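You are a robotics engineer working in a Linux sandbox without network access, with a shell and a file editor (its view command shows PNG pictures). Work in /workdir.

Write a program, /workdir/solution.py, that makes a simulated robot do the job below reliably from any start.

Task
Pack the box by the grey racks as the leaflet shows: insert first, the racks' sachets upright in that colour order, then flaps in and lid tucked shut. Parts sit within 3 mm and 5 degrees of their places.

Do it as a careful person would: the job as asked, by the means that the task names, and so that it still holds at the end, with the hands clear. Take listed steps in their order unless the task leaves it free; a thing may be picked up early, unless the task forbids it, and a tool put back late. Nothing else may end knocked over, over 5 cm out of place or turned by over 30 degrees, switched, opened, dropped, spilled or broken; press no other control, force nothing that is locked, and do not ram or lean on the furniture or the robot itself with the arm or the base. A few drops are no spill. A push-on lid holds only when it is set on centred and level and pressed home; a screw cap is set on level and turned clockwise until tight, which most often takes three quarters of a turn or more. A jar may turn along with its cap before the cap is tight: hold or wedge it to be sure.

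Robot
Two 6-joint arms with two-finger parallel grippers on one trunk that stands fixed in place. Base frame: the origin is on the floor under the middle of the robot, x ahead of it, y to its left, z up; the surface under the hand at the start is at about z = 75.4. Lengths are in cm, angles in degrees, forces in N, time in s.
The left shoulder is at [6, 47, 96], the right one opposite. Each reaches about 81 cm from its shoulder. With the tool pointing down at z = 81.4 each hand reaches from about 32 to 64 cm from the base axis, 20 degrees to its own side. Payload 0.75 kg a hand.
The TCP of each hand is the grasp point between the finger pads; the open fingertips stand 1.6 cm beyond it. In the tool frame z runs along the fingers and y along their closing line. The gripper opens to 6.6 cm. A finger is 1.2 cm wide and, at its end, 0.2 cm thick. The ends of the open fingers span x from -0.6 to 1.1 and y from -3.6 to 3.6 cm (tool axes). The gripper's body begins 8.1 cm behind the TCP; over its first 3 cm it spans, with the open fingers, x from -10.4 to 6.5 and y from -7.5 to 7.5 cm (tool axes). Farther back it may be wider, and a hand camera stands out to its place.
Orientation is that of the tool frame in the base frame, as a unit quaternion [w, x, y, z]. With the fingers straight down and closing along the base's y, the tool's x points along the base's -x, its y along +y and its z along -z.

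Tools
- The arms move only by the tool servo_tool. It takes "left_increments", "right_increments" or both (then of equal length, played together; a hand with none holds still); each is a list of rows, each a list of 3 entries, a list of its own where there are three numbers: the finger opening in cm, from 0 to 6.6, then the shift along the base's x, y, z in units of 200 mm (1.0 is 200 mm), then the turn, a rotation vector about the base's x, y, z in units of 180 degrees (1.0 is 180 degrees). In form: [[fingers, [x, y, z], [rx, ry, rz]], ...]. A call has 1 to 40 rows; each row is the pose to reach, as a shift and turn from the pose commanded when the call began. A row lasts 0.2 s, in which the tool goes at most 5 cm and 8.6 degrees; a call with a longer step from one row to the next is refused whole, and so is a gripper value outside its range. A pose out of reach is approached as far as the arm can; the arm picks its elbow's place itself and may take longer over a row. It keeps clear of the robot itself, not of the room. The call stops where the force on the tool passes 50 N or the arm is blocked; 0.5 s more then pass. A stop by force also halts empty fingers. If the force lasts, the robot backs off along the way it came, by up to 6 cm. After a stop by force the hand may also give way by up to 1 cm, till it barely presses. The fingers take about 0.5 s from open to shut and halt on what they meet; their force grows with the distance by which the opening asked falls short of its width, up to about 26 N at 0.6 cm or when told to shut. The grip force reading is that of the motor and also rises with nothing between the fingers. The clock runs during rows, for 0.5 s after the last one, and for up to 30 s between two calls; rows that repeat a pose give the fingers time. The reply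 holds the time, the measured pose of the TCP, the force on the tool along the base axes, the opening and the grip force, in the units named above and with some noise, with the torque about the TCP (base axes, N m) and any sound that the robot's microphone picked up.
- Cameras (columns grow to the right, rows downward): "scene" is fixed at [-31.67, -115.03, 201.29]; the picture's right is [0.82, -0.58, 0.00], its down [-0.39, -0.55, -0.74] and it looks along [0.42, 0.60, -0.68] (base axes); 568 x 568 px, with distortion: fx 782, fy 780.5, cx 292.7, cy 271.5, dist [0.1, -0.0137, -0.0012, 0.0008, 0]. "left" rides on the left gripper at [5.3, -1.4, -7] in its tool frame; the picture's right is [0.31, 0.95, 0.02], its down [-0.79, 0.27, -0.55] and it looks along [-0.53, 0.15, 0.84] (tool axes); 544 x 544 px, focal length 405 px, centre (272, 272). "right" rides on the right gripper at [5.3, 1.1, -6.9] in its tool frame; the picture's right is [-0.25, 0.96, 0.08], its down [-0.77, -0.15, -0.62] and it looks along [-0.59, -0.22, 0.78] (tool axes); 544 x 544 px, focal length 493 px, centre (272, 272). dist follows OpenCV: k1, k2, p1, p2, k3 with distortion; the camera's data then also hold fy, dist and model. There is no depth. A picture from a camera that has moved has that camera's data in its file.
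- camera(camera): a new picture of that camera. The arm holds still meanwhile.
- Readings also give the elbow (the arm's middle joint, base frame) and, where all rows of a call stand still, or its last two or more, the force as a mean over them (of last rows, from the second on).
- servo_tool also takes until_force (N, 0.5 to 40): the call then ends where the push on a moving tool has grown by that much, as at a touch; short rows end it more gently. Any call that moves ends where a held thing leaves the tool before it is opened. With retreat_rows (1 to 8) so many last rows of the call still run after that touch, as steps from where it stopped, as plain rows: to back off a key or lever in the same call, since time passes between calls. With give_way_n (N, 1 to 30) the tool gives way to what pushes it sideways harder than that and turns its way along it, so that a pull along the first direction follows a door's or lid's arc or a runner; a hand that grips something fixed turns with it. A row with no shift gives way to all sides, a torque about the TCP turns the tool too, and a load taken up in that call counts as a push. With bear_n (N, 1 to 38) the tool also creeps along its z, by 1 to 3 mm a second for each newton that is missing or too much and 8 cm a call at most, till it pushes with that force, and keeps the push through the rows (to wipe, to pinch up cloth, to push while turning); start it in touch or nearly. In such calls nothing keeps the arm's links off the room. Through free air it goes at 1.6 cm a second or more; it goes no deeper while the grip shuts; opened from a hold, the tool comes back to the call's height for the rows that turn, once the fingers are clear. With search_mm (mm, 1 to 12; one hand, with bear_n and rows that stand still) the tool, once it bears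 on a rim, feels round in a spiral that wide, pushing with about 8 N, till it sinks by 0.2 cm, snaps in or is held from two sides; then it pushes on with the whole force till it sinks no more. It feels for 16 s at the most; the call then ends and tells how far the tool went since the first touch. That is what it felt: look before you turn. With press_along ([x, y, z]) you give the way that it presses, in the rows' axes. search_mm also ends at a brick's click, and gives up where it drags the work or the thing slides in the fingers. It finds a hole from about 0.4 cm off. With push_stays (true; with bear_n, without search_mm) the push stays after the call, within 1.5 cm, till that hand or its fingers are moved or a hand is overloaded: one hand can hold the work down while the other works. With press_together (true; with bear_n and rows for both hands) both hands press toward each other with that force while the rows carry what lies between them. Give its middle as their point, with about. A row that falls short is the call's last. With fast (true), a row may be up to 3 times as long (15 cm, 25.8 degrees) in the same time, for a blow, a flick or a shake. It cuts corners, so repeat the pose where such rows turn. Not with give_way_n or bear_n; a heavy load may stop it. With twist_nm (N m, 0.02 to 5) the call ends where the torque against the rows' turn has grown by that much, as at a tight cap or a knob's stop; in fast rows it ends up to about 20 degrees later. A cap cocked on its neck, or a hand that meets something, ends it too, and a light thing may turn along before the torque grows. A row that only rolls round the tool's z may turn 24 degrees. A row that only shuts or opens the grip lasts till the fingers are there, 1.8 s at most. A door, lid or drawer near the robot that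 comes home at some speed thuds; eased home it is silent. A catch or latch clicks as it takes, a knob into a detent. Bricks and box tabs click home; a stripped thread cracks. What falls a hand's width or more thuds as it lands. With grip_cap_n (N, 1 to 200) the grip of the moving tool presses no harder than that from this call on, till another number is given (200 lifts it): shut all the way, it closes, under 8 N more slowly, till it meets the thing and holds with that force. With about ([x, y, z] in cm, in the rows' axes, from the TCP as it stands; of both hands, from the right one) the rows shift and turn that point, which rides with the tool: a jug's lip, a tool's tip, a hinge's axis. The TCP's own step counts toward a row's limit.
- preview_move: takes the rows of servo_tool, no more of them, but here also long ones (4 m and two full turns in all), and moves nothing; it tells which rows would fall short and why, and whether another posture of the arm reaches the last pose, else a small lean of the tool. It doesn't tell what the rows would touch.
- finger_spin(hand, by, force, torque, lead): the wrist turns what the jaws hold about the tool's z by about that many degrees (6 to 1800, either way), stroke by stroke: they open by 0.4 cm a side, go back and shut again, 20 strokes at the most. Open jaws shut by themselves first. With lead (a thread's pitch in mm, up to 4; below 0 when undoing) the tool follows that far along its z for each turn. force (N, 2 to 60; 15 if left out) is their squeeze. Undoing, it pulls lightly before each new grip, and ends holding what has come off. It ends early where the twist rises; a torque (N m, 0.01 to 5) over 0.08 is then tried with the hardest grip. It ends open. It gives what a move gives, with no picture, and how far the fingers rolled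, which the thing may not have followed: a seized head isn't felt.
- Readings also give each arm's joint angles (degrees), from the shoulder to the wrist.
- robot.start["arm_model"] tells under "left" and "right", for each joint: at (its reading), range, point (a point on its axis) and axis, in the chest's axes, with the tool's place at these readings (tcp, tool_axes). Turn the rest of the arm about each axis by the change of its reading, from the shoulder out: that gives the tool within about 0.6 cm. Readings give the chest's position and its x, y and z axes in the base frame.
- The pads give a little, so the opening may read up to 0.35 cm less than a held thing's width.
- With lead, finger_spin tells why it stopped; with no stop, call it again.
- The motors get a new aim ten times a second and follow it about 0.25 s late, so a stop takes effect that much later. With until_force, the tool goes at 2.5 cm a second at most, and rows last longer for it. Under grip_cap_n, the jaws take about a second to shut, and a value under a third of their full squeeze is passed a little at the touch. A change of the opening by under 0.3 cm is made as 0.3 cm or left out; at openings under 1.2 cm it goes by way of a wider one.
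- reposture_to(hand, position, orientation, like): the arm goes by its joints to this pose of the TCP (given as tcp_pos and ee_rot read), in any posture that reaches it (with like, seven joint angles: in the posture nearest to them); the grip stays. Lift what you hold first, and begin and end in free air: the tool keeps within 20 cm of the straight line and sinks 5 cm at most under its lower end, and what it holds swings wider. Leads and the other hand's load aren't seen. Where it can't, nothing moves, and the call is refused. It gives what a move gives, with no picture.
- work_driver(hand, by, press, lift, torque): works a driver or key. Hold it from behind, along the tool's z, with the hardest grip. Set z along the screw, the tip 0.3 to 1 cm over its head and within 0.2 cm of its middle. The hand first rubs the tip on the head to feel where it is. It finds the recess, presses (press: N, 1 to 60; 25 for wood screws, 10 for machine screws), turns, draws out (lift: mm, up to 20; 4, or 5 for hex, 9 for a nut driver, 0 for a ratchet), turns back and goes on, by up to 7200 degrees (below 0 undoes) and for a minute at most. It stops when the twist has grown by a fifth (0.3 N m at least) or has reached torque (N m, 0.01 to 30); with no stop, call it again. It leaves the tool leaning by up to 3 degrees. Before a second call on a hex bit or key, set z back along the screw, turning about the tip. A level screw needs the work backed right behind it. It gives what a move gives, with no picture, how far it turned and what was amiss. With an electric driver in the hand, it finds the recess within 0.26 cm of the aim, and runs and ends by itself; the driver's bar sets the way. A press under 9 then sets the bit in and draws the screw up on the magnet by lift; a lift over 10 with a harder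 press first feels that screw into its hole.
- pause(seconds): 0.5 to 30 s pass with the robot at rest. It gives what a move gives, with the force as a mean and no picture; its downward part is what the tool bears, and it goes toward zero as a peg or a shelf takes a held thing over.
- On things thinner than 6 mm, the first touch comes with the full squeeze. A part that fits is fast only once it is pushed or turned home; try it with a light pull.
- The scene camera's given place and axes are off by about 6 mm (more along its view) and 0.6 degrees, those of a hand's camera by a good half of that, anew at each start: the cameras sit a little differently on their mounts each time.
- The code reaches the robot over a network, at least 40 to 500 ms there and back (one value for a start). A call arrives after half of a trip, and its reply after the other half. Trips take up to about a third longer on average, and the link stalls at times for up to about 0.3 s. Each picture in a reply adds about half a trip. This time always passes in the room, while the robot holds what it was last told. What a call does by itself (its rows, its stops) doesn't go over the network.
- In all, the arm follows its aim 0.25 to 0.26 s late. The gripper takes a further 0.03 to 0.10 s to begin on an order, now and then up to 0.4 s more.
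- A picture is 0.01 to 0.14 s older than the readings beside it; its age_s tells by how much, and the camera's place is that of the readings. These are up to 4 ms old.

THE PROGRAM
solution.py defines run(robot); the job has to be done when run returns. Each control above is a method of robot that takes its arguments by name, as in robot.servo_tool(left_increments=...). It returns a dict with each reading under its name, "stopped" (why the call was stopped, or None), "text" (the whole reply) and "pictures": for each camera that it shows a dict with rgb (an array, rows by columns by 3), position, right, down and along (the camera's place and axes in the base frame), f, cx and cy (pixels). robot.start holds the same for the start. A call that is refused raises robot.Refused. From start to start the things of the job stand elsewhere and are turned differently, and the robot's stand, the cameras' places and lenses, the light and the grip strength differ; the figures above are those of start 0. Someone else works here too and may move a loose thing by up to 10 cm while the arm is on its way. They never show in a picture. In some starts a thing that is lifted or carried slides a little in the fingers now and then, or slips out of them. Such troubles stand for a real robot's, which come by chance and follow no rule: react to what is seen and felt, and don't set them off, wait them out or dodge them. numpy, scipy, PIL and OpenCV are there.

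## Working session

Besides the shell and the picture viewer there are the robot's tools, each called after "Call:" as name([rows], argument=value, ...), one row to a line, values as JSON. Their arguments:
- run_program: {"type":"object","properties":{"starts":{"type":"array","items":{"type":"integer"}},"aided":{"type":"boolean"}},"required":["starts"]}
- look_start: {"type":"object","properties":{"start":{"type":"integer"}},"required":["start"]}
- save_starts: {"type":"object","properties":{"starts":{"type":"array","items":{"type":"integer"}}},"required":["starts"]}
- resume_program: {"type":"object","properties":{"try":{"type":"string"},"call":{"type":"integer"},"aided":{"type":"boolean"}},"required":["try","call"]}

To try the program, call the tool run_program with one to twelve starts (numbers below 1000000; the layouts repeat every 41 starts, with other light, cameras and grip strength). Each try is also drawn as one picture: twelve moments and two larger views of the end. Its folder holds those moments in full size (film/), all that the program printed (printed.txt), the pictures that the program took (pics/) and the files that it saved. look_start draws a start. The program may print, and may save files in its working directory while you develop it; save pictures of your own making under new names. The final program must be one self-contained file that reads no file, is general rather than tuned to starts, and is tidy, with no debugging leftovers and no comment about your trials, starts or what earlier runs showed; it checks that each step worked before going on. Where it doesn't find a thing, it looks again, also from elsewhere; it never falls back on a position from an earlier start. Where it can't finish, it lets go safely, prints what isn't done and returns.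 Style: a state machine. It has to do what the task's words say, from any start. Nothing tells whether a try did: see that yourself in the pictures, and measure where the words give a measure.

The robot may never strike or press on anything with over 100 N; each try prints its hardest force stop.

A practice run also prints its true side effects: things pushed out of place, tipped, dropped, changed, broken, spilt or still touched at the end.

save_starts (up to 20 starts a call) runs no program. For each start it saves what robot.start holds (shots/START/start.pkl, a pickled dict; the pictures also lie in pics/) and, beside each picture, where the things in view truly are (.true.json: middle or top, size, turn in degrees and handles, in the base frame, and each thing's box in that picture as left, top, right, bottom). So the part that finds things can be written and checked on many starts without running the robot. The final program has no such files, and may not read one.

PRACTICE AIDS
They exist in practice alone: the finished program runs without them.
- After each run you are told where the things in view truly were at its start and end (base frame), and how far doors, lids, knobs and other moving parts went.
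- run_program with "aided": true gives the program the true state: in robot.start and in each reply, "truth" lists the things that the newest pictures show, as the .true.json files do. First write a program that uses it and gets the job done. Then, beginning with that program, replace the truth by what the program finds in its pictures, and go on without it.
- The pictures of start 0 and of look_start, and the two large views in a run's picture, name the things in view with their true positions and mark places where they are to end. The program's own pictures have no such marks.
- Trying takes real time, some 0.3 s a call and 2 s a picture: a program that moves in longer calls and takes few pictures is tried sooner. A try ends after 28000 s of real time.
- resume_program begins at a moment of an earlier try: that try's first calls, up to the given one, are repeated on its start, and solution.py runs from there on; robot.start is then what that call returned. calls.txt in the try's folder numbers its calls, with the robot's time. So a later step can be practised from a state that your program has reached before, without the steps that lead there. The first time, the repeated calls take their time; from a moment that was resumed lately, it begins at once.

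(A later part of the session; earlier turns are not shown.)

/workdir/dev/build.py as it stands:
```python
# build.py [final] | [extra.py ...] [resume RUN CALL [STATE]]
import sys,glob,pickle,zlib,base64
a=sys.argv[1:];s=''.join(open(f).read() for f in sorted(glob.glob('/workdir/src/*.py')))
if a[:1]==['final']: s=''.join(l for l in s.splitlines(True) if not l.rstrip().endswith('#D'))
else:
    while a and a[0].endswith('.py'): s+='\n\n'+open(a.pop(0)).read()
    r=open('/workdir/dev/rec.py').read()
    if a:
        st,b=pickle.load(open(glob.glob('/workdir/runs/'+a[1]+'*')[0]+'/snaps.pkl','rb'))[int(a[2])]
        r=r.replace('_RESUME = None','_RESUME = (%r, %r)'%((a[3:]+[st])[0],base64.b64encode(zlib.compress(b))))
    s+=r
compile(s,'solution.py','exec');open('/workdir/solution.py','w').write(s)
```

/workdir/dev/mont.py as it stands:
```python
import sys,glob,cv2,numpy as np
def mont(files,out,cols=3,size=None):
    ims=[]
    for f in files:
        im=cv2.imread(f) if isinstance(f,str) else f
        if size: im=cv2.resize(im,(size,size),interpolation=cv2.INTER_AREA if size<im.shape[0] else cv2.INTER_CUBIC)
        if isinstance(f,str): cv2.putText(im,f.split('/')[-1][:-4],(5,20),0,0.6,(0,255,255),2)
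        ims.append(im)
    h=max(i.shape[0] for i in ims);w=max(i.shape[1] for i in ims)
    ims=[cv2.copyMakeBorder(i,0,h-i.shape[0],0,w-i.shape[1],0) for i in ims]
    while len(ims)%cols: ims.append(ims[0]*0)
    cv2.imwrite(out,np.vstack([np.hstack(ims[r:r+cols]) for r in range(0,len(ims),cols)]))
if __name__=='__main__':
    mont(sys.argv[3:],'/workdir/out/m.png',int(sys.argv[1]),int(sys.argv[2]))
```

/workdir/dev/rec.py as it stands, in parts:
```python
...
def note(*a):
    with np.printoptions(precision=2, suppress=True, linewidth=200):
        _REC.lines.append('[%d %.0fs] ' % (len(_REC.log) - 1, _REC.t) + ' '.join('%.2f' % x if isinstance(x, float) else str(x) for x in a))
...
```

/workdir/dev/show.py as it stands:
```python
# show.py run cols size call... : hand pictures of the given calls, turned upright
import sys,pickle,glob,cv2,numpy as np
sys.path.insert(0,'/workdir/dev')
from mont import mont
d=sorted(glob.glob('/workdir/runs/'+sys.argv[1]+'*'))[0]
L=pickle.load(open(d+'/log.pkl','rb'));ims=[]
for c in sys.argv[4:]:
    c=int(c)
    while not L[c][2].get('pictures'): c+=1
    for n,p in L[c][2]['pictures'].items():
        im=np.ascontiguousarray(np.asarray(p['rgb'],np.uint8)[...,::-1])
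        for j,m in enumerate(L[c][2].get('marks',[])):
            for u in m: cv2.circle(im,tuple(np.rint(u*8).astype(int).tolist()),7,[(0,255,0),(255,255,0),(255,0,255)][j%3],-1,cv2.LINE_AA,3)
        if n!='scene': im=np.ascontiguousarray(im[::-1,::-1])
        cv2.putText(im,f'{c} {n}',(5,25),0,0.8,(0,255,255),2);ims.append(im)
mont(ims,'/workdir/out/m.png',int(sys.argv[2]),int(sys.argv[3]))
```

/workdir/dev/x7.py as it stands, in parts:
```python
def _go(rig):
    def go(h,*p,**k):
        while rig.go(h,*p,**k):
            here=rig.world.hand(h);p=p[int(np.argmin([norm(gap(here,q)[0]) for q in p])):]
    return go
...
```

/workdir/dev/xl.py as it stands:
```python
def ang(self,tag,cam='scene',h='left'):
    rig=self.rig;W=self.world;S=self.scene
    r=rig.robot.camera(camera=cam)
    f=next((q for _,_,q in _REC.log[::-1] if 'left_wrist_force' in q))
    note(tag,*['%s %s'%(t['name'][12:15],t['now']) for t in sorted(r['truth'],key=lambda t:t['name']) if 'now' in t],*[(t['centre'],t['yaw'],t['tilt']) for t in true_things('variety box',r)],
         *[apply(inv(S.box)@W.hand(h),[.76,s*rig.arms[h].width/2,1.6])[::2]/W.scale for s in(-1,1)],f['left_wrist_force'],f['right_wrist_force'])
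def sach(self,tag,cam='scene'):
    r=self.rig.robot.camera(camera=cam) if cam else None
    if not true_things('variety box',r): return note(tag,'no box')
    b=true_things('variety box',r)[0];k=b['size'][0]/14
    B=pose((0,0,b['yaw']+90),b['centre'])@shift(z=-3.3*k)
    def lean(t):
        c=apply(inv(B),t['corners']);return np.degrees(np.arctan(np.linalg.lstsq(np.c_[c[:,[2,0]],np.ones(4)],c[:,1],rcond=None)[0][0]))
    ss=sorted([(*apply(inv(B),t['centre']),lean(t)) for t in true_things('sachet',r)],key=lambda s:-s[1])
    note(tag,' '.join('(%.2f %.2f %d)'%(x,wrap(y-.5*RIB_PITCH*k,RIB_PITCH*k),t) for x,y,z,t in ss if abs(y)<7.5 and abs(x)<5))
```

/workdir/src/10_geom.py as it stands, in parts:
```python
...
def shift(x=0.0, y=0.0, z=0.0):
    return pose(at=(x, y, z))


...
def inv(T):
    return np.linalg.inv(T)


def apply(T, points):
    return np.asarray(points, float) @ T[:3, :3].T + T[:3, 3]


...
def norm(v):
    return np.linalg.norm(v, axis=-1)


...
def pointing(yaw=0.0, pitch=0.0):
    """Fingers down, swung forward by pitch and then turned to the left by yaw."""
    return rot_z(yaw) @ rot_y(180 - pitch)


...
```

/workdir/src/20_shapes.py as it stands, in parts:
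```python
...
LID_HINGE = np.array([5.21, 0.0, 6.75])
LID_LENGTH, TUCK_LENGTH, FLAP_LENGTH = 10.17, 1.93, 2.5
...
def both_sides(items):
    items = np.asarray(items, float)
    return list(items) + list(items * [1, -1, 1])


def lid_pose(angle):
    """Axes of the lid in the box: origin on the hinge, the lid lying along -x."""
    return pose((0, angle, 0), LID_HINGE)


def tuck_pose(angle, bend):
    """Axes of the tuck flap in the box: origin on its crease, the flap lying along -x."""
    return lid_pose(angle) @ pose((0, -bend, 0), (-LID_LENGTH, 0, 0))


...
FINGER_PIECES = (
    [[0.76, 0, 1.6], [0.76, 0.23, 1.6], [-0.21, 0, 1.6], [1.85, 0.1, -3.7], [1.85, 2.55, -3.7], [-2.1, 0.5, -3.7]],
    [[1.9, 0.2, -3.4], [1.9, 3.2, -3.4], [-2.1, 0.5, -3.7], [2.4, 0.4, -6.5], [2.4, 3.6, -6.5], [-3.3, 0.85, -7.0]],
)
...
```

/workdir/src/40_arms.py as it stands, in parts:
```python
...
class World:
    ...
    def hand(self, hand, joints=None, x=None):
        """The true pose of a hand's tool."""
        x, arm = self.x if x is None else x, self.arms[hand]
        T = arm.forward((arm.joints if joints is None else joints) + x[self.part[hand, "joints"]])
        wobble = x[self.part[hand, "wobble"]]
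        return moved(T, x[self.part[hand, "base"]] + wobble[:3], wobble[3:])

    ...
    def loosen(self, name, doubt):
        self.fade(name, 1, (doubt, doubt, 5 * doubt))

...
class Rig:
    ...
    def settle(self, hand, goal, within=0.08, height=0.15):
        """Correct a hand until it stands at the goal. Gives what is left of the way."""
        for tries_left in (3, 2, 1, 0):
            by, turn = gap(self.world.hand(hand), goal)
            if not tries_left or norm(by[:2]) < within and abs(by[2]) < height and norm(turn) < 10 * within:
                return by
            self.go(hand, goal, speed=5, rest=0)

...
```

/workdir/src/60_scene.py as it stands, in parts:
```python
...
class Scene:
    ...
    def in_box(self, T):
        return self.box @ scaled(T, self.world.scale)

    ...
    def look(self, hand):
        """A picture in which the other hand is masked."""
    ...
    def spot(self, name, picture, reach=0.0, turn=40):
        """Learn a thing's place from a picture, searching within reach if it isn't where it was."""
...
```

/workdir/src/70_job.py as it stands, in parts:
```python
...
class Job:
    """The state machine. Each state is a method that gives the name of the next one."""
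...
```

View /workdir/out/m.png

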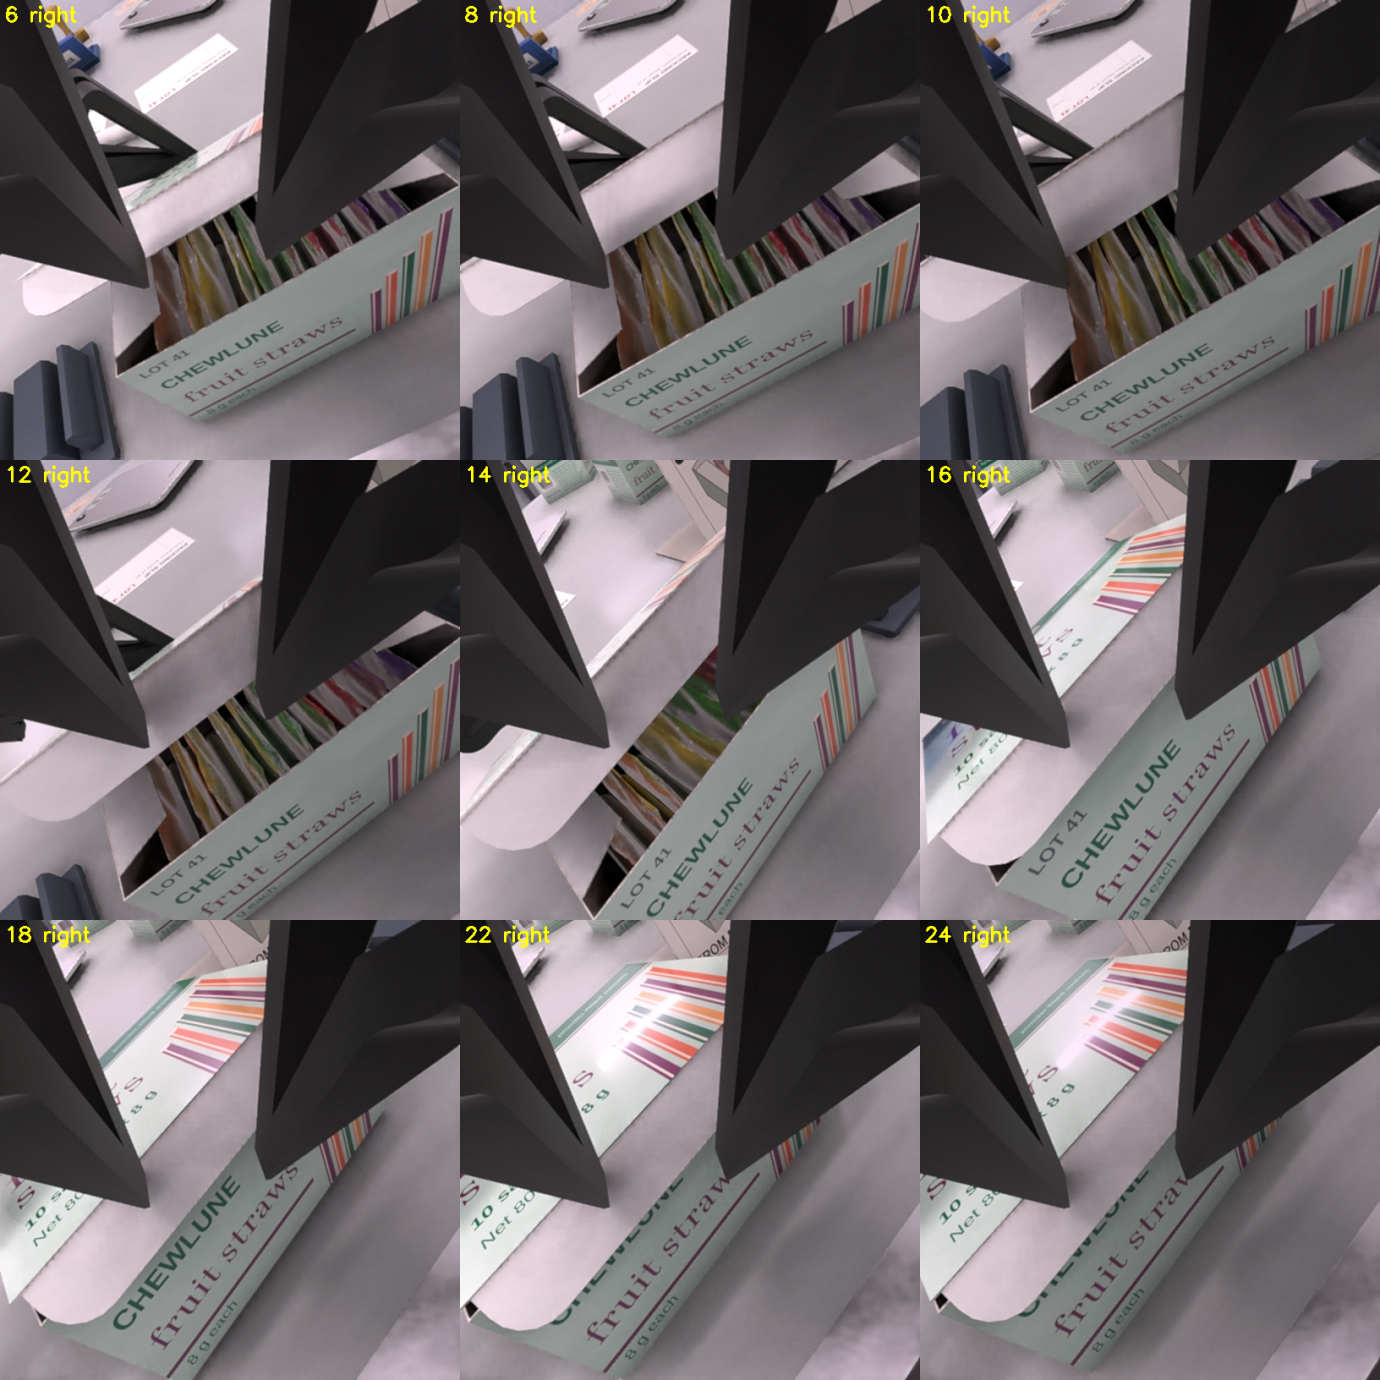

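```bash
cd /workdir && cat > dev/x8.py <<'EOF'
def _y(self):
    rig=self.rig;W=self.world;S=self.scene;robot=rig.robot;go=_go(rig);k=W.scale
    def at(*p): return S.in_box(shift(*p))
    P=np.array(both_sides([FINGER_PIECES[0]])).reshape(-1,3)
    P=np.vstack([np.linspace(a,b,30) for a,b in itertools.combinations(P,2)])
    R=shift(z=5.9)@pointing(-75,40)@shift(-.27,0,-1.6)
    Q=apply(R,P);Q=Q[Q[:,2]<6.8];q=Q[Q[:,0].argmin()];note('q',q)
    T=lambda dx,dz=0:at(5.3+dx-q[0],-q[1],dz)@R
    PITCH=50
    def F(p,tx,dx=0,dz=0): return at(p[0]+dx,0,p[2]+dz)@pointing(0,PITCH)@shift(-tx,0,-1.6)
    def pt(psi,b,s):
        v=apply(tuck_pose(0,b),[-s,0,0])-LID_HINGE
        return apply(lid_pose(psi),[-norm(v),0,0])
    def log(t): ang(self,t,'right');note('   F',apply(inv(S.box)@W.hand('right'),[[-.6,0,1.6],[.76,0,1.6]]).ravel()/k)
    psi=27.4-5.8;E=lambda b:pt(psi,b,TUCK_LENGTH)
    go('right',F(E(38),.3,-5,6),opening=0)
    go('left',T(1,5),T(1),speed=8,opening=0);rig.settle('left',T(.6));go('left',T(-.1),speed=2)
    log('stop');W.loosen('box',.3);S.spot('box',S.look('right'))
    go('right',F(E(38),.3,-1.5,.6),speed=5);rig.settle('right',F(E(38),.3,-.5,.2),.1,.1);log('F0')
    for b in (50,65,80,90,100):
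        go('right',F(E(b),.3),speed=2,touching=True);log('b%d'%b)
        if b==80: break
    H=apply(inv(S.box)@F(E(80),.3),[-.6,0,1.6])/k-LID_HINGE;p0=np.degrees(np.arctan2(H[2],-H[0]));note('p0',float(p0),float(norm(H)))
    for p in (p0,16,10,6,3,1):
        go('right',F(pt(p,100,1.0),-.6,.2),speed=2,touching=True);log('p%d'%p)
    go('right',F(pt(p,100,1.0),-.6,-1.5,.3),speed=2);log('off')
    go('right',F([-7,0,11],.76),F([-3.5,0,11],.76),speed=5);log('over')
    for z in (7.5,6.8,6.2):
        go('right',F([-3.5,0,z],.76),speed=2,touching=True);log('T%.1f'%z)
    go('right',F([-5,0,12],.76),speed=4);log('end')
    sach(self,'s')
    return 'done'
Job.y=_y
EOF
python3 dev/build.py dev/xl.py dev/x7.py dev/x8.py resume 019 30 y
```

```text
(no output)
```

Call:
resume_program(try="019_start25", call=394, aided=true)

```text
start 25: the program ran to its end; ended at 655 s after 44 calls; force stops 0; side effects: vb box lid is still touched; picture: runs/024_start25/film.png
truly, at the start (base frame, cm): variety box middle [40.2, 0.7, 79.0], turned -93.0 degrees; slotted insert middle [50.6, 18.2, 77.1], turned -110.0 degrees; orange sachet middle [37.3, -18.9, 79.5]; orange sachet middle [33.7, 15.9, 79.5]; lemon sachet middle [38.1, -24.9, 79.5]; lemon sachet middle [33.1, 18.9, 79.5]; apple sachet middle [34.4, 13.0, 79.5]; apple sachet middle [31.7, 24.8, 79.5]; berry sachet middle [37.2, -15.8, 79.5]; berry sachet middle [37.2, -12.8, 79.5]; grape sachet middle [37.3, -21.9, 79.5]; grape sachet middle [32.4, 21.9, 79.5]; variety box left dust flap middle [40.9, 8.1, 83.3], turned to 118.0 degrees (shut 0.0, open 150.0); variety box right dust flap middle [40.0, -6.6, 83.3], turned to 118.0 degrees (shut 0.0, open 150.0); variety box tuck flap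 middle [49.3, 0.2, 92.3], turned to 62.0 degrees (shut 10.0, open 80.0); variety box lid middle [47.4, 0.3, 87.0], turned to 115.0 degrees (shut 0.0, open 115.0)
truly, at the end (base frame, cm): variety box middle [38.3, -0.4, 79.0], turned -87.0 degrees; slotted insert middle [38.2, -0.5, 77.3], turned -87.0 degrees; orange sachet middle [38.1, 3.6, 79.0]; orange sachet middle [37.8, 5.0, 79.0]; lemon sachet middle [38.1, 1.1, 79.0]; lemon sachet middle [38.2, 2.6, 79.0]; apple sachet middle [38.6, -1.2, 79.0]; apple sachet middle [38.1, 0.1, 79.0]; berry sachet middle [38.5, -3.5, 79.0]; berry sachet middle [38.7, -2.3, 79.0]; grape sachet middle [38.4, -6.0, 79.0]; grape sachet middle [38.7, -4.7, 79.0]; variety box tuck flap middle [33.3, -0.6, 85.6], turned to 59.1 degrees (shut 10.0, open 80.0); variety box lid middle [38.7, -0.3, 84.2], turned to 21.1 degrees (shut 0.0, open 115.0); variety box right dust flap middle [38.9, -6.0, 82.4], turned to 7.6 degrees (shut 0.0, open 150.0); variety box left dust flap middle [38.3, 5.3, 82.4], turned to 7.6 degrees (shut 0.0, open 150.0)
truly, parts that move: variety box left dust flap turns from 0 (shut) to 150 (open) degrees: 118 at the start, 2 to 118 on the way, 7.6 at the end; variety box right dust flap turns from 0 (shut) to 150 (open) degrees: 118 at the start, 2 to 118 on the way, 7.6 at the end; variety box tuck flap turns from 10 (shut) to 80 (open) degrees: 62 at the start, 18.8 to 62 on the way, 59.1 at the end; variety box lid turns from 0 (shut) to 115 (open) degrees: 115 at the start, 3.7 to 115 on the way, 21.1 at the end
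```

```bash
cd /workdir && cat runs/024_start25/notes.txt | cut -c1-200
```

```text
[0 0s] == y
[0 0s] q [-1.47  1.51  6.74]
[7 618s] stop lef 10.0 lid 27.6 rig 10.0 tuc 62.0 ([37.4, -0.2, 79.0], -88.0, 0) [6.72 5.83] [6.72 5.83] [13.5, -12.5, -7.1] [-0.6, -15.9, 0.4]
[7 618s]    F [-10.03  -0.16  17.67 -10.9   -0.19  16.58]
[8 618s]   measure box right 0.68 100 [-1.21  0.32 -0.29  0.29  0.67  0.92] -> [37.16  0.13  2.77] z 75.81 k 0.976
[13 624s] F0 lef 10.0 lid 27.6 rig 10.0 tuc 62.0 ([37.4, -0.2, 79.0], -88.0, 0) [7.51 5.83] [7.51 5.83] [13.6, -11.6, -6.5] [1.0, 1.6, -6.3]
[13 624s]    F [-5.6  -0.19 11.8  -6.51 -0.19 10.74]
[15 626s] b50 lef 10.0 lid 27.6 rig 10.0 tuc 62.0 ([37.4, -0.2, 79.0], -88.0, 0) [7.51 5.83] [7.51 5.83] [13.1, -12.5, -7.1] [-3.5, -12.3, 3.8]
[15 626s]    F [-4.98  0.34 11.96 -5.88  0.35 10.89]
[17 627s] b65 lef 10.0 lid 27.6 rig 10.0 tuc 62.0 ([37.4, -0.2, 79.0], -88.0, 0) [7.51 5.83] [7.51 5.83] [12.6, -12.6, -6.8] [-0.6, 5.2, 4.3]
[17 627s]    F [-4.75  0.27 11.88 -5.65  0.28 10.81]
[19 629s] b80 lef 10.0 lid 27.6 rig 10.0 tuc 62.0 ([37.4, -0.2, 79.0], -88.0, 0) [7.51 5.83] [7.51 5.83] [13.9, -12.8, -6.6] [-4.2, -13.4, 2.5]
[19 629s]    F [-4.35  0.29 11.76 -5.26  0.3  10.7 ]
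[19 629s] p0 26.42 10.42
[21 631s] p26 lef 10.5 lid 29.0 rig 10.5 tuc 46.5 ([37.4, -0.2, 79.0], -89.0, 0) [7.51 5.83] [7.51 5.83] [13.7, -12.0, -6.3] [-4.9, -14.5, 3.5]
[21 631s]    F [-3.97  0.33 11.54 -4.87  0.35 10.47]
[23 633s] p16 lef 6.9 lid 18.9 rig 6.9 tuc 52.8 ([37.6, -0.3, 79.0], -88.0, 0) [7.51 5.83] [7.51 5.83] [13.4, -12.5, -8.2] [-0.3, 0.7, 4.0]
[23 633s]    F [-4.43  0.1   9.82 -5.33  0.12  8.76]
[25 635s] p10 lef 5.5 lid 14.8 rig 5.5 tuc 53.4 ([37.7, -0.3, 79.0], -88.0, 0) [7.51 5.83] [7.51 5.83] [14.3, -11.5, -7.2] [-1.5, -6.4, 3.9]
[25 635s]    F [-4.55  0.15  8.98 -5.45  0.17  7.92]
[27 637s] p6 lef 4.3 lid 10.8 rig 4.3 tuc 56.5 ([37.7, -0.3, 79.0], -88.0, 0) [7.51 5.83] [7.51 5.83] [13.3, -12.1, -7.0] [0.5, 4.5, 4.4]
[27 637s]    F [-4.7   0.24  8.26 -5.61  0.26  7.2 ]
[29 639s] p3 lef 3.4 lid 8.1 rig 3.4 tuc 56.4 ([37.7, -0.3, 79.0], -88.0, 0) [7.51 5.83] [7.51 5.83] [14.3, -11.4, -7.0] [0.6, -1.5, 3.2]
[29 639s]    F [-4.69 -0.07  7.67 -5.59 -0.06  6.6 ]
[31 641s] p1 lef 2.9 lid 6.6 rig 2.9 tuc 56.9 ([37.7, -0.3, 79.0], -88.0, 0) [7.51 5.83] [7.51 5.83] [13.9, -11.9, -6.1] [-1.1, -12.3, 4.1]
[31 641s]    F [-4.77  0.01  7.31 -5.67  0.02  6.25]
[33 643s] off lef 9.2 lid 25.6 rig 9.2 tuc 58.4 ([37.8, -0.3, 79.0], -88.0, 0) [7.51 5.83] [7.51 5.83] [13.7, -12.4, -6.9] [5.0, 16.2, -7.1]
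[33 643s]    F [-6.33  0.04  7.57 -7.24  0.05  6.51]
[35 646s] over lef 9.8 lid 27.2 rig 9.8 tuc 47.9 ([38.0, -0.3, 79.0], -88.0, 0) [7.52 5.83] [7.52 5.83] [13.9, -11.8, -6.7] [-5.3, -16.0, 2.6]
[35 646s]    F [-3.02  0.18 11.86 -3.92  0.19 10.8 ]
[37 649s] T7.5 lef 5.1 lid 13.5 rig 5.1 tuc 18.8 ([38.2, -0.3, 79.0], -88.0, 0) [7.63 5.92] [7.63 5.92] [14.6, -11.5, -6.6] [-2.3, 3.9, 4.6]
[37 649s]    F [-2.92  0.12  8.73 -3.82  0.11  7.66]
[39 651s] T6.8 lef 3.5 lid 8.4 rig 3.5 tuc 23.5 ([38.3, -0.3, 79.0], -87.0, 0) [7.68 5.94] [7.68 5.94] [13.8, -11.1, -6.5] [-2.6, 3.6, 5.1]
[39 651s]    F [-2.96  0.03  7.94 -3.86  0.02  6.88]
[41 652s] T6.2 lef 2.0 lid 3.7 rig 2.0 tuc 30.4 ([38.4, -0.3, 79.0], -87.0, 0) [7.79 5.96] [7.79 5.96] [13.8, -11.6, -7.4] [-7.1, -15.4, 4.2]
[41 652s]    F [-2.91  0.03  7.26 -3.81  0.03  6.2 ]
[43 655s] end lef 7.6 lid 21.0 rig 7.6 tuc 59.1 ([38.3, -0.4, 79.0], -87.0, 0) [7.7  5.96] [7.7  5.96] [12.1, -11.4, -5.9] [1.7, -0.8, -8.1]
[43 655s]    F [-3.98 -0.09 13.06 -4.87 -0.08 12.  ]
[44 655s] s (-0.22 -0.16 -7) (0.01 -0.34 -11) (0.06 -0.10 -4) (-0.12 -0.35 -8) (-0.17 -0.11 1) (0.26 -0.19 -6) (0.30 -0.06 3) (0.04 -0.00 2) (0.17 0.03 7) (-0.19 -0.01 6)
[44 655s] == done
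[44 655s] real 105.11 cpu 0.44
```

```bash
cd /workdir && python3 dev/show.py 024 3 500 8 13 19 21 23 37
```

```text
(no output)
```

View /workdir/out/m.png

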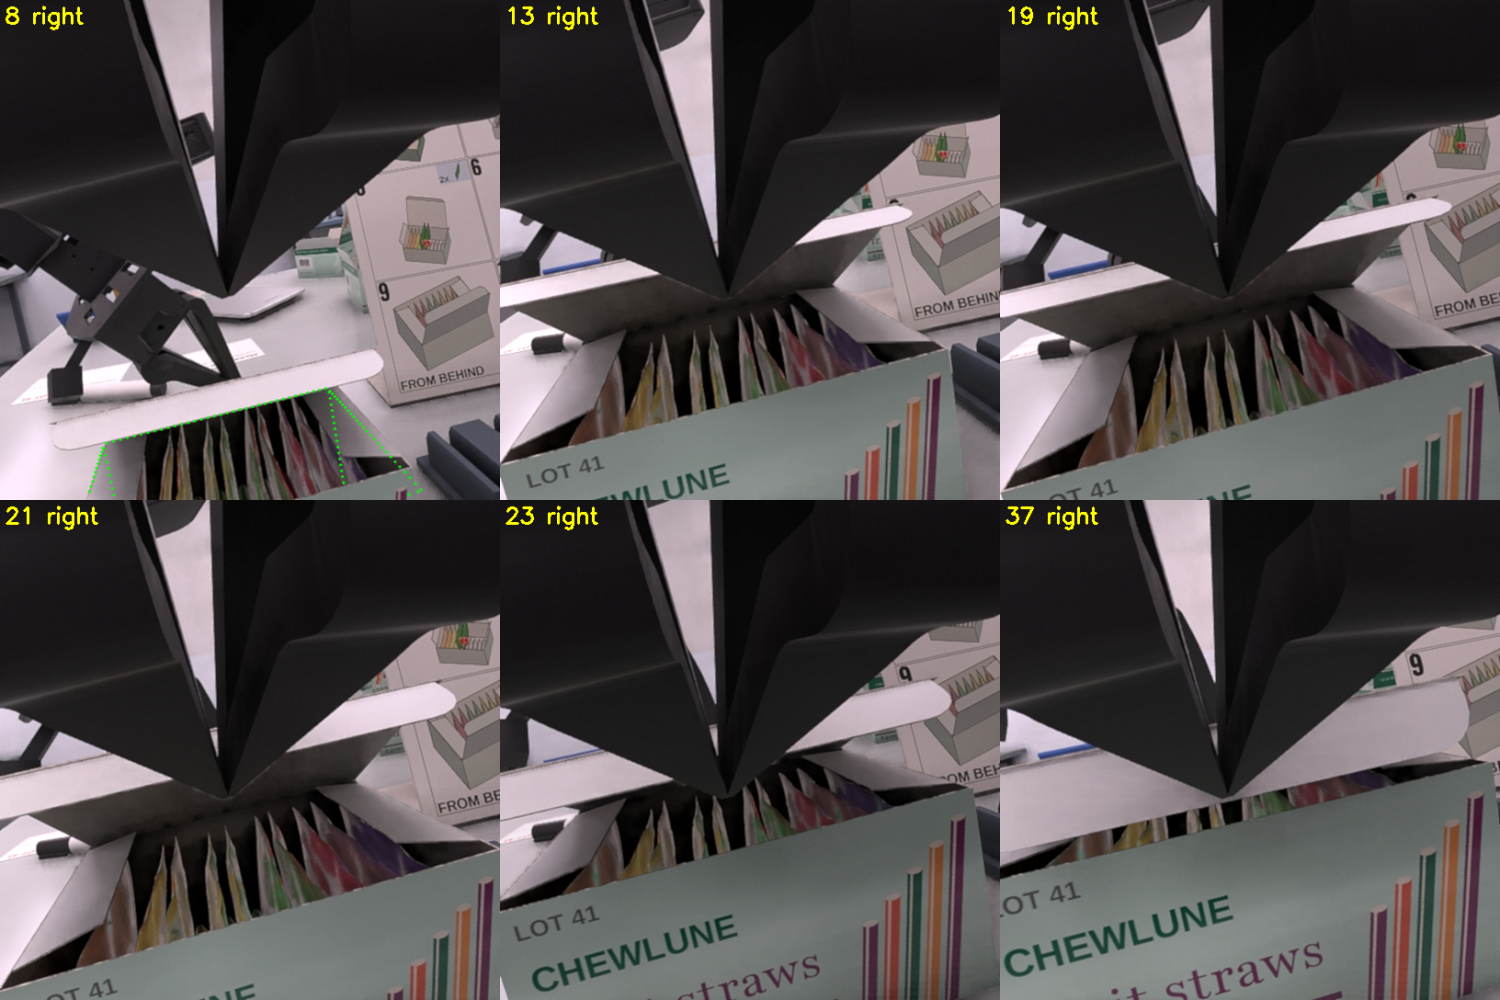

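```bash
cd /workdir && sed -i "s/log('stop');W.loosen('box',.3);S.spot('box',S.look('right'))/log('stop')/; s/F(\[-7,0,11\],.76),F(\[-3.5,0,11\],.76)/F([-9,0,8],.76),F([-9,0,12],.76),F([-3.5,0,12],.76)/" dev/x8.py && python3 dev/build.py dev/xl.py dev/x7.py dev/x8.py resume 019 30 y
```

```text
(no output)
```

Call:
resume_program(try="019_start25", call=394, aided=true)

```text
start 25: the program ran to its end; ended at 655 s after 43 calls; force stops 0; side effects: vb box lid is still touched; picture: runs/025_start25/film.png
truly, at the start (base frame, cm): variety box middle [40.2, 0.7, 79.0], turned -93.0 degrees; slotted insert middle [50.6, 18.2, 77.1], turned -110.0 degrees; orange sachet middle [37.3, -18.9, 79.5]; orange sachet middle [33.7, 15.9, 79.5]; lemon sachet middle [38.1, -24.9, 79.5]; lemon sachet middle [33.1, 18.9, 79.5]; apple sachet middle [34.4, 13.0, 79.5]; apple sachet middle [31.7, 24.8, 79.5]; berry sachet middle [37.2, -15.8, 79.5]; berry sachet middle [37.2, -12.8, 79.5]; grape sachet middle [37.3, -21.9, 79.5]; grape sachet middle [32.4, 21.9, 79.5]; variety box left dust flap middle [40.9, 8.1, 83.3], turned to 118.0 degrees (shut 0.0, open 150.0); variety box right dust flap middle [40.0, -6.6, 83.3], turned to 118.0 degrees (shut 0.0, open 150.0); variety box tuck flap middle [49.3, 0.2, 92.3], turned to 62.0 degrees (shut 10.0, open 80.0); variety box lid middle [47.4, 0.3, 87.0], turned to 115.0 degrees (shut 0.0, open 115.0)
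truly, at the end (base frame, cm): variety box middle [38.3, -0.3, 79.0], turned -87.0 degrees; slotted insert middle [38.2, -0.4, 77.3], turned -87.0 degrees; orange sachet middle [38.1, 3.7, 79.0]; orange sachet middle [37.9, 5.1, 79.0]; lemon sachet middle [38.1, 1.2, 79.0]; lemon sachet middle [38.2, 2.6, 79.0]; apple sachet middle [38.6, -1.1, 79.0]; apple sachet middle [38.1, 0.1, 79.0]; berry sachet middle [38.5, -3.5, 79.0]; berry sachet middle [38.7, -2.2, 79.0]; grape sachet middle [38.4, -5.9, 79.0]; grape sachet middle [38.7, -4.7, 79.0]; variety box tuck flap middle [33.0, -0.6, 84.9], turned to 60.2 degrees (shut 10.0, open 80.0); variety box lid middle [38.6, -0.3, 83.8], turned to 16.8 degrees (shut 0.0, open 115.0); variety box right dust flap middle [38.8, -5.9, 82.4], turned to 6.1 degrees (shut 0.0, open 150.0); variety box left dust flap middle [38.3, 5.3, 82.4], turned to 6.1 degrees (shut 0.0, open 150.0)
truly, parts that move: variety box left dust flap turns from 0 (shut) to 150 (open) degrees: 118 at the start, 1 to 118 on the way, 6.1 at the end; variety box right dust flap turns from 0 (shut) to 150 (open) degrees: 118 at the start, 1 to 118 on the way, 6.1 at the end; variety box tuck flap turns from 10 (shut) to 80 (open) degrees: 62 at the start, 30.9 to 79.5 on the way, 60.2 at the end; variety box lid turns from 0 (shut) to 115 (open) degrees: 115 at the start, 0.3 to 115 on the way, 16.8 at the end
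```

```bash
cd /workdir && cat runs/025_start25/notes.txt | cut -c1-110
```

```text
[0 0s] == y
[0 0s] q [-1.47  1.51  6.74]
[7 618s] stop lef 9.9 lid 27.5 rig 9.9 tuc 62.0 ([37.4, -0.2, 79.0], -88.0, 0) [6.83 5.73] [6.83 5.73] [13.9, 
[7 618s]    F [-10.    -0.12  17.66 -10.87  -0.15  16.57]
[12 624s] F0 lef 9.9 lid 27.5 rig 9.9 tuc 62.0 ([37.4, -0.2, 79.0], -88.0, 0) [6.82 5.73] [6.82 5.73] [13.3, -
[12 624s]    F [-5.4   0.22 12.32 -6.29  0.22 11.25]
[14 626s] b50 lef 10.2 lid 28.1 rig 10.2 tuc 53.5 ([37.4, -0.2, 79.0], -88.0, 0) [6.82 5.73] [6.82 5.73] [13.7
[14 626s]    F [-4.99  0.08 11.7  -5.89  0.08 10.64]
[16 627s] b65 lef 10.1 lid 28.1 rig 10.1 tuc 49.7 ([37.5, -0.2, 79.0], -89.0, 0) [6.82 5.73] [6.82 5.73] [13.6
[16 627s]    F [-4.84  0.08 11.55 -5.74  0.08 10.49]
[18 629s] b80 lef 10.0 lid 27.7 rig 10.0 tuc 49.2 ([37.9, -0.2, 79.0], -88.0, 0) [6.82 5.73] [6.82 5.73] [14.3
[18 629s]    F [-4.46  0.05 11.5  -5.35  0.05 10.43]
[18 629s] p0 26.41 10.42
[20 630s] p26 lef 10.6 lid 29.2 rig 10.6 tuc 30.9 ([38.0, -0.2, 79.0], -88.0, 0) [6.81 5.78] [6.81 5.78] [14.7
[20 630s]    F [-3.9   0.06 11.23 -4.8   0.06 10.16]
[22 632s] p16 lef 6.9 lid 19.1 rig 6.9 tuc 34.2 ([38.1, -0.3, 79.0], -87.0, 0) [6.8 5.8] [6.8 5.8] [13.9, -12.
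[22 632s]    F [-4.43 -0.16  9.45 -5.33 -0.16  8.39]
[24 634s] p10 lef 5.4 lid 14.5 rig 5.4 tuc 37.4 ([38.1, -0.3, 79.0], -88.0, 0) [6.8  5.81] [6.8  5.81] [13.8, 
[24 634s]    F [-4.58  0.08  8.71 -5.47  0.08  7.65]
[26 636s] p6 lef 4.3 lid 11.0 rig 4.3 tuc 37.6 ([38.1, -0.3, 79.0], -88.0, 0) [6.8  5.81] [6.8  5.81] [15.5, -
[26 636s]    F [-4.57  0.11  8.07 -5.46  0.12  7.  ]
[28 637s] p3 lef 3.4 lid 8.3 rig 3.4 tuc 39.3 ([38.1, -0.3, 79.0], -88.0, 0) [6.81 5.81] [6.81 5.81] [14.0, -1
[28 637s]    F [-4.59  0.15  7.62 -5.49  0.17  6.55]
[30 639s] p1 lef 2.9 lid 6.5 rig 2.9 tuc 42.7 ([38.1, -0.3, 79.0], -88.0, 0) [6.81 5.81] [6.81 5.81] [13.8, -1
[30 639s]    F [-4.63  0.12  7.39 -5.52  0.14  6.33]
[32 641s] off lef 8.5 lid 23.6 rig 8.5 tuc 58.7 ([38.1, -0.3, 79.0], -88.0, 0) [6.8  5.82] [6.8  5.82] [14.6, 
[32 641s]    F [-6.39 -0.32  7.16 -7.29 -0.31  6.1 ]
[34 645s] over lef 9.1 lid 25.3 rig 9.1 tuc 58.7 ([38.1, -0.3, 79.0], -88.0, 0) [6.79 5.81] [6.79 5.81] [14.2,
[34 645s]    F [-2.82  0.27 12.78 -3.71  0.28 11.71]
[36 648s] T7.5 lef 2.7 lid 5.8 rig 2.7 tuc 58.4 ([38.4, -0.3, 79.0], -86.0, 0) [7.11 5.85] [7.11 5.85] [12.7, 
[36 648s]    F [-3.08  0.05  8.87 -3.98  0.04  7.81]
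[38 650s] T6.8 lef 1.3 lid 1.3 rig 1.3 tuc 58.4 ([38.4, -0.3, 79.0], -87.0, 0) [7.11 5.86] [7.11 5.86] [12.9, 
[38 650s]    F [-3.09  0.11  8.07 -3.99  0.1   7.02]
[40 652s] T6.2 lef 1.0 lid 0.3 rig 1.0 tuc 79.5 ([38.5, -0.2, 79.0], -87.0, 0) [7.14 5.86] [7.14 5.86] [12.6, 
[40 652s]    F [-3.07  0.19  7.88 -3.97  0.18  6.83]
[42 655s] end lef 6.1 lid 16.6 rig 6.1 tuc 60.2 ([38.3, -0.3, 79.0], -87.0, 0) [6.96 5.91] [6.96 5.91] [10.6, 
[42 655s]    F [-3.98 -0.15 13.32 -4.89 -0.15 12.26]
[43 655s] s (-0.12 -0.17 -6) (0.01 -0.34 -10) (0.05 -0.20 -4) (-0.12 -0.35 -8) (-0.18 -0.21 1) (0.26 -0.19 -6)
[43 655s] == done
[43 655s] real 127.51 cpu 0.42
```

```bash
cd /workdir && sed -i "s/go('left',T(-.1),speed=2)/go('left',T(-.8),speed=2);mark(S.look('left'),W.view(S.look('left'),S.box),BOX_BODY)/" dev/x8.py && python3 dev/build.py dev/xl.py dev/x7.py dev/x8.py resume 019 30 y
```

```text
(no output)
```

Call:
resume_program(try="019_start25", call=394, aided=true)

```text
start 25: the program ran to its end; ended at 656 s after 45 calls; force stops 0; side effects: vb box lid is still touched; picture: runs/026_start25/film.png
truly, at the start (base frame, cm): variety box middle [40.2, 0.7, 79.0], turned -93.0 degrees; slotted insert middle [50.6, 18.2, 77.1], turned -110.0 degrees; orange sachet middle [37.3, -18.9, 79.5]; orange sachet middle [33.7, 15.9, 79.5]; lemon sachet middle [38.1, -24.9, 79.5]; lemon sachet middle [33.1, 18.9, 79.5]; apple sachet middle [34.4, 13.0, 79.5]; apple sachet middle [31.7, 24.8, 79.5]; berry sachet middle [37.2, -15.8, 79.5]; berry sachet middle [37.2, -12.8, 79.5]; grape sachet middle [37.3, -21.9, 79.5]; grape sachet middle [32.4, 21.9, 79.5]; variety box left dust flap middle [40.9, 8.1, 83.3], turned to 118.0 degrees (shut 0.0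, open 150.0); variety box right dust flap middle [40.0, -6.6, 83.3], turned to 118.0 degrees (shut 0.0, open 150.0); variety box tuck flap middle [49.3, 0.2, 92.3], turned to 62.0 degrees (shut 10.0, open 80.0); variety box lid middle [47.4, 0.3, 87.0], turned to 115.0 degrees (shut 0.0, open 115.0)
truly, at the end (base frame, cm): variety box middle [37.3, -0.3, 79.0], turned -88.0 degrees; slotted insert middle [37.2, -0.4, 77.3], turned -88.0 degrees; orange sachet middle [37.1, 3.7, 79.0]; orange sachet middle [37.0, 5.1, 79.0]; lemon sachet middle [37.1, 1.2, 79.0]; lemon sachet middle [37.3, 2.7, 79.0]; apple sachet middle [37.6, -1.1, 79.0]; apple sachet middle [37.1, 0.2, 79.0]; berry sachet middle [37.5, -3.5, 79.0]; berry sachet middle [37.7, -2.2, 79.0]; grape sachet middle [37.3, -5.9, 79.0]; grape sachet middle [37.7, -4.6, 79.0]; variety box tuck flap middle [32.2, -0.5, 85.3], turned to 58.2 degrees (shut 10.0, open 80.0); variety box lid middle [37.7, -0.3, 84.0], turned to 19.2 degrees (shut 0.0, open 115.0); variety box right dust flap middle [37.8, -5.9, 82.4], turned to 7.0 degrees (shut 0.0, open 150.0); variety box left dust flap middle [37.4, 5.3, 82.4], turned to 7.0 degrees (shut 0.0, open 150.0)
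truly, parts that move: variety box left dust flap turns from 0 (shut) to 150 (open) degrees: 118 at the start, 2.8 to 118 on the way, 7 at the end; variety box right dust flap turns from 0 (shut) to 150 (open) degrees: 118 at the start, 1 to 118 on the way, 7 at the end; variety box tuck flap turns from 10 (shut) to 80 (open) degrees: 62 at the start, 8.8 to 76 on the way, 58.2 at the end; variety box lid turns from 0 (shut) to 115 (open) degrees: 115 at the start, 0.3 to 115 on the way, 19.2 at the end; rear open box tuck flap turns from 10 (shut) to 80 (open) degrees: 62 at the start, 62 to 62 on the way, 62 at the end; rear open box lid turns from 0 (shut) to 115 (open) degrees: 115 at the start, 115 to 115 on the way, 115 at the end; rear open box right dust flap turns from 0 (shut) to 150 (open) degrees: 112 at the start, 112 to 112 on the way, 112 at the end
```

```bash
cd /workdir && cat runs/026_start25/notes.txt | cut -c1-110
```

```text
[0 0s] == y
[0 0s] q [-1.47  1.51  6.74]
[9 619s] stop lef 10.0 lid 27.8 rig 10.0 tuc 62.0 ([37.2, -0.2, 79.0], -88.0, 0) [6.03 5.66] [6.03 5.66] [14.6
[9 619s]    F [-10.    -0.12  17.66 -10.87  -0.15  16.57]
[14 625s] F0 lef 10.1 lid 27.9 rig 10.1 tuc 62.0 ([37.1, -0.3, 79.0], -88.0, 0) [6.   5.66] [6.   5.66] [13.4,
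[14 625s]    F [-5.44  0.13 12.22 -6.33  0.15 11.15]
[16 627s] b50 lef 10.3 lid 28.4 rig 10.3 tuc 45.1 ([37.1, -0.3, 79.0], -88.0, 0) [5.99 5.67] [5.99 5.67] [13.1
[16 627s]    F [-5.09  0.1  11.55 -5.98  0.1  10.48]
[18 628s] b65 lef 10.7 lid 29.6 rig 10.7 tuc 38.7 ([37.2, -0.3, 79.0], -88.0, 0) [6.   5.68] [6.   5.68] [12.7
[18 628s]    F [-4.91  0.05 11.57 -5.8   0.05 10.51]
[20 630s] b80 lef 11.4 lid 31.2 rig 11.4 tuc 24.9 ([37.2, -0.3, 79.0], -88.0, 0) [6.01 5.68] [6.01 5.68] [14.0
[20 630s]    F [-4.52  0.07 11.5  -5.42  0.07 10.44]
[20 630s] p0 26.41 10.42
[21 632s] TEXT ['heard: thud']
[22 632s] p26 lef 11.7 lid 32.0 rig 11.7 tuc 8.8 ([37.2, -0.3, 79.0], -88.0, 0) [6.02 5.7 ] [6.02 5.7 ] [14.8,
[22 632s]    F [-4.05  0.1  11.29 -4.94  0.11 10.23]
[24 634s] p16 lef 8.0 lid 22.3 rig 8.0 tuc 9.7 ([37.3, -0.3, 79.0], -87.0, 0) [6.08 5.75] [6.08 5.75] [11.2, -
[24 634s]    F [-4.57 -0.05  9.7  -5.47 -0.05  8.64]
[26 635s] p10 lef 4.8 lid 12.5 rig 4.8 tuc 20.6 ([37.4, -0.3, 79.0], -87.0, 0) [6.13 5.76] [6.13 5.76] [11.1, 
[26 635s]    F [-4.82 -0.03  8.52 -5.72 -0.04  7.45]
[28 637s] p6 x l 115.0 x r 112.0 x t 62.0 lid 9.2 rig 3.7 tuc 27.7 ([37.4, -0.2, 79.0], -88.0, 0) [6.15 5.76] 
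[28 637s]    F [-4.95  0.11  7.92 -5.85  0.11  6.85]
[30 638s] p3 x l 115.0 x r 112.0 x t 62.0 lid 7.2 rig 3.1 tuc 25.5 ([37.4, -0.2, 79.0], -88.0, 0) [6.2  5.77] 
[30 638s]    F [-4.91  0.22  7.59 -5.8   0.23  6.52]
[32 640s] p1 x l 115.0 x r 112.0 x t 62.0 lid 5.4 rig 2.6 tuc 26.3 ([37.4, -0.1, 79.0], -89.0, 0) [6.2  5.77] 
[32 640s]    F [-4.93  0.29  7.31 -5.82  0.31  6.24]
[34 642s] off lef 7.7 lid 21.5 rig 7.7 tuc 59.4 ([37.4, -0.2, 79.0], -88.0, 0) [6.16 5.8 ] [6.16 5.8 ] [10.6, 
[34 642s]    F [-6.37 -0.29  7.31 -7.27 -0.28  6.25]
[36 646s] over lef 8.5 lid 23.6 rig 8.5 tuc 59.4 ([37.4, -0.3, 79.0], -88.0, 0) [6.1 5.8] [6.1 5.8] [9.3, -8.5
[36 646s]    F [-2.75  0.32 12.77 -3.64  0.32 11.7 ]
[38 649s] T7.5 x l 115.0 x r 112.0 x t 62.0 lid 6.2 rig 2.8 tuc 59.4 ([37.3, -0.3, 79.0], -88.0, 0) [6.08 5.8 
[38 649s]    F [-2.71 -0.14  8.92 -3.61 -0.14  7.86]
[40 651s] T6.8 x l 115.0 x r 112.0 x t 62.0 lid 2.0 rig 1.5 tuc 59.4 ([37.3, -0.3, 79.0], -88.0, 0) [6.07 5.8 
[40 651s]    F [-2.64 -0.05  8.25 -3.54 -0.04  7.18]
[42 653s] T6.2 x l 115.0 x r 112.0 x t 62.0 lid 0.3 rig 1.0 tuc 76.0 ([37.3, -0.3, 79.0], -88.0, 0) [6.06 5.8 
[42 653s]    F [-2.42  0.03  8.01 -3.31  0.03  6.94]
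[44 656s] end lef 6.9 lid 19.1 rig 6.9 tuc 58.2 ([37.3, -0.3, 79.0], -88.0, 0) [6.05 5.8 ] [6.05 5.8 ] [8.7, -
[44 656s]    F [-3.97 -0.21 13.22 -4.87 -0.21 12.15]
[45 656s] s (-0.11 -0.18 -6) (-0.06 -0.34 -11) (0.10 -0.10 -4) (-0.15 -0.36 -8) (-0.18 -0.11 0) (0.27 -0.19 -6
[45 656s] == done
[45 656s] real 220.51 cpu 0.50
```

```bash
cd /workdir && python3 dev/show.py 026 3 500 8 14 22 24 26 32; python3 - <<'EOF'
import pickle,numpy as np
np.set_printoptions(precision=2,suppress=True,linewidth=200)
L=pickle.load(open('/workdir/runs/026_start25/log.pkl','rb'))
for c in (21,23,25,27):
    print(c);print(np.array([np.r_[np.array(r[1])*20,np.array(r[2])*180] for r in L[c][1]['right_increments']]), L[c][2]['right_joint angles'])
EOF
```

```text
21
[[-0.09  0.04  0.02  0.09  0.1  -0.01]
 [ 0.22  0.03 -0.08  0.04  0.06 -0.  ]
 [ 0.52  0.02 -0.17 -0.01  0.02 -0.  ]
 [ 0.52  0.02 -0.17 -0.01  0.02 -0.  ]] [76.5, 35.8, 0.0, 87.3, -60.8, 59.9, 109.1]
23
[[-0.16 -0.56 -0.34 -0.54  0.38 -0.52]
 [-0.16 -0.61 -0.68 -0.57  0.33 -0.57]
 [-0.74 -0.32 -1.02 -0.6   0.28  0.12]
 [-0.77 -0.34 -1.36 -0.64  0.23  0.13]
 [-0.81 -0.36 -1.7  -0.67  0.18  0.13]
 [-0.85 -0.39 -2.04 -0.7   0.13  0.14]
 [-0.85 -0.39 -2.04 -0.7   0.13  0.14]] [77.1, 37.1, 0.0, 88.5, -62.1, 59.2, 111.9]
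25
[[-0.07  0.33  0.2   0.88 -0.17 -0.09]
 [-0.04  0.34 -0.19  0.86 -0.2  -0.1 ]
 [-0.01  0.36 -0.59  0.84 -0.22 -0.1 ]
 [-0.01  0.36 -0.59  0.84 -0.22 -0.1 ]] [77.4, 38.4, 0.0, 88.5, -62.4, 58.8, 113.1]
27
[[-0.33 -0.04  0.03 -0.14  0.29 -0.04]
 [-0.21 -0.02 -0.32 -0.07  0.14 -0.01]
 [-0.09 -0.   -0.67  0.01 -0.02  0.02]
 [-0.09 -0.   -0.67  0.01 -0.02  0.02]] [77.6, 39.2, 0.0, 88.5, -63.0, 58.5, 114.1]
```

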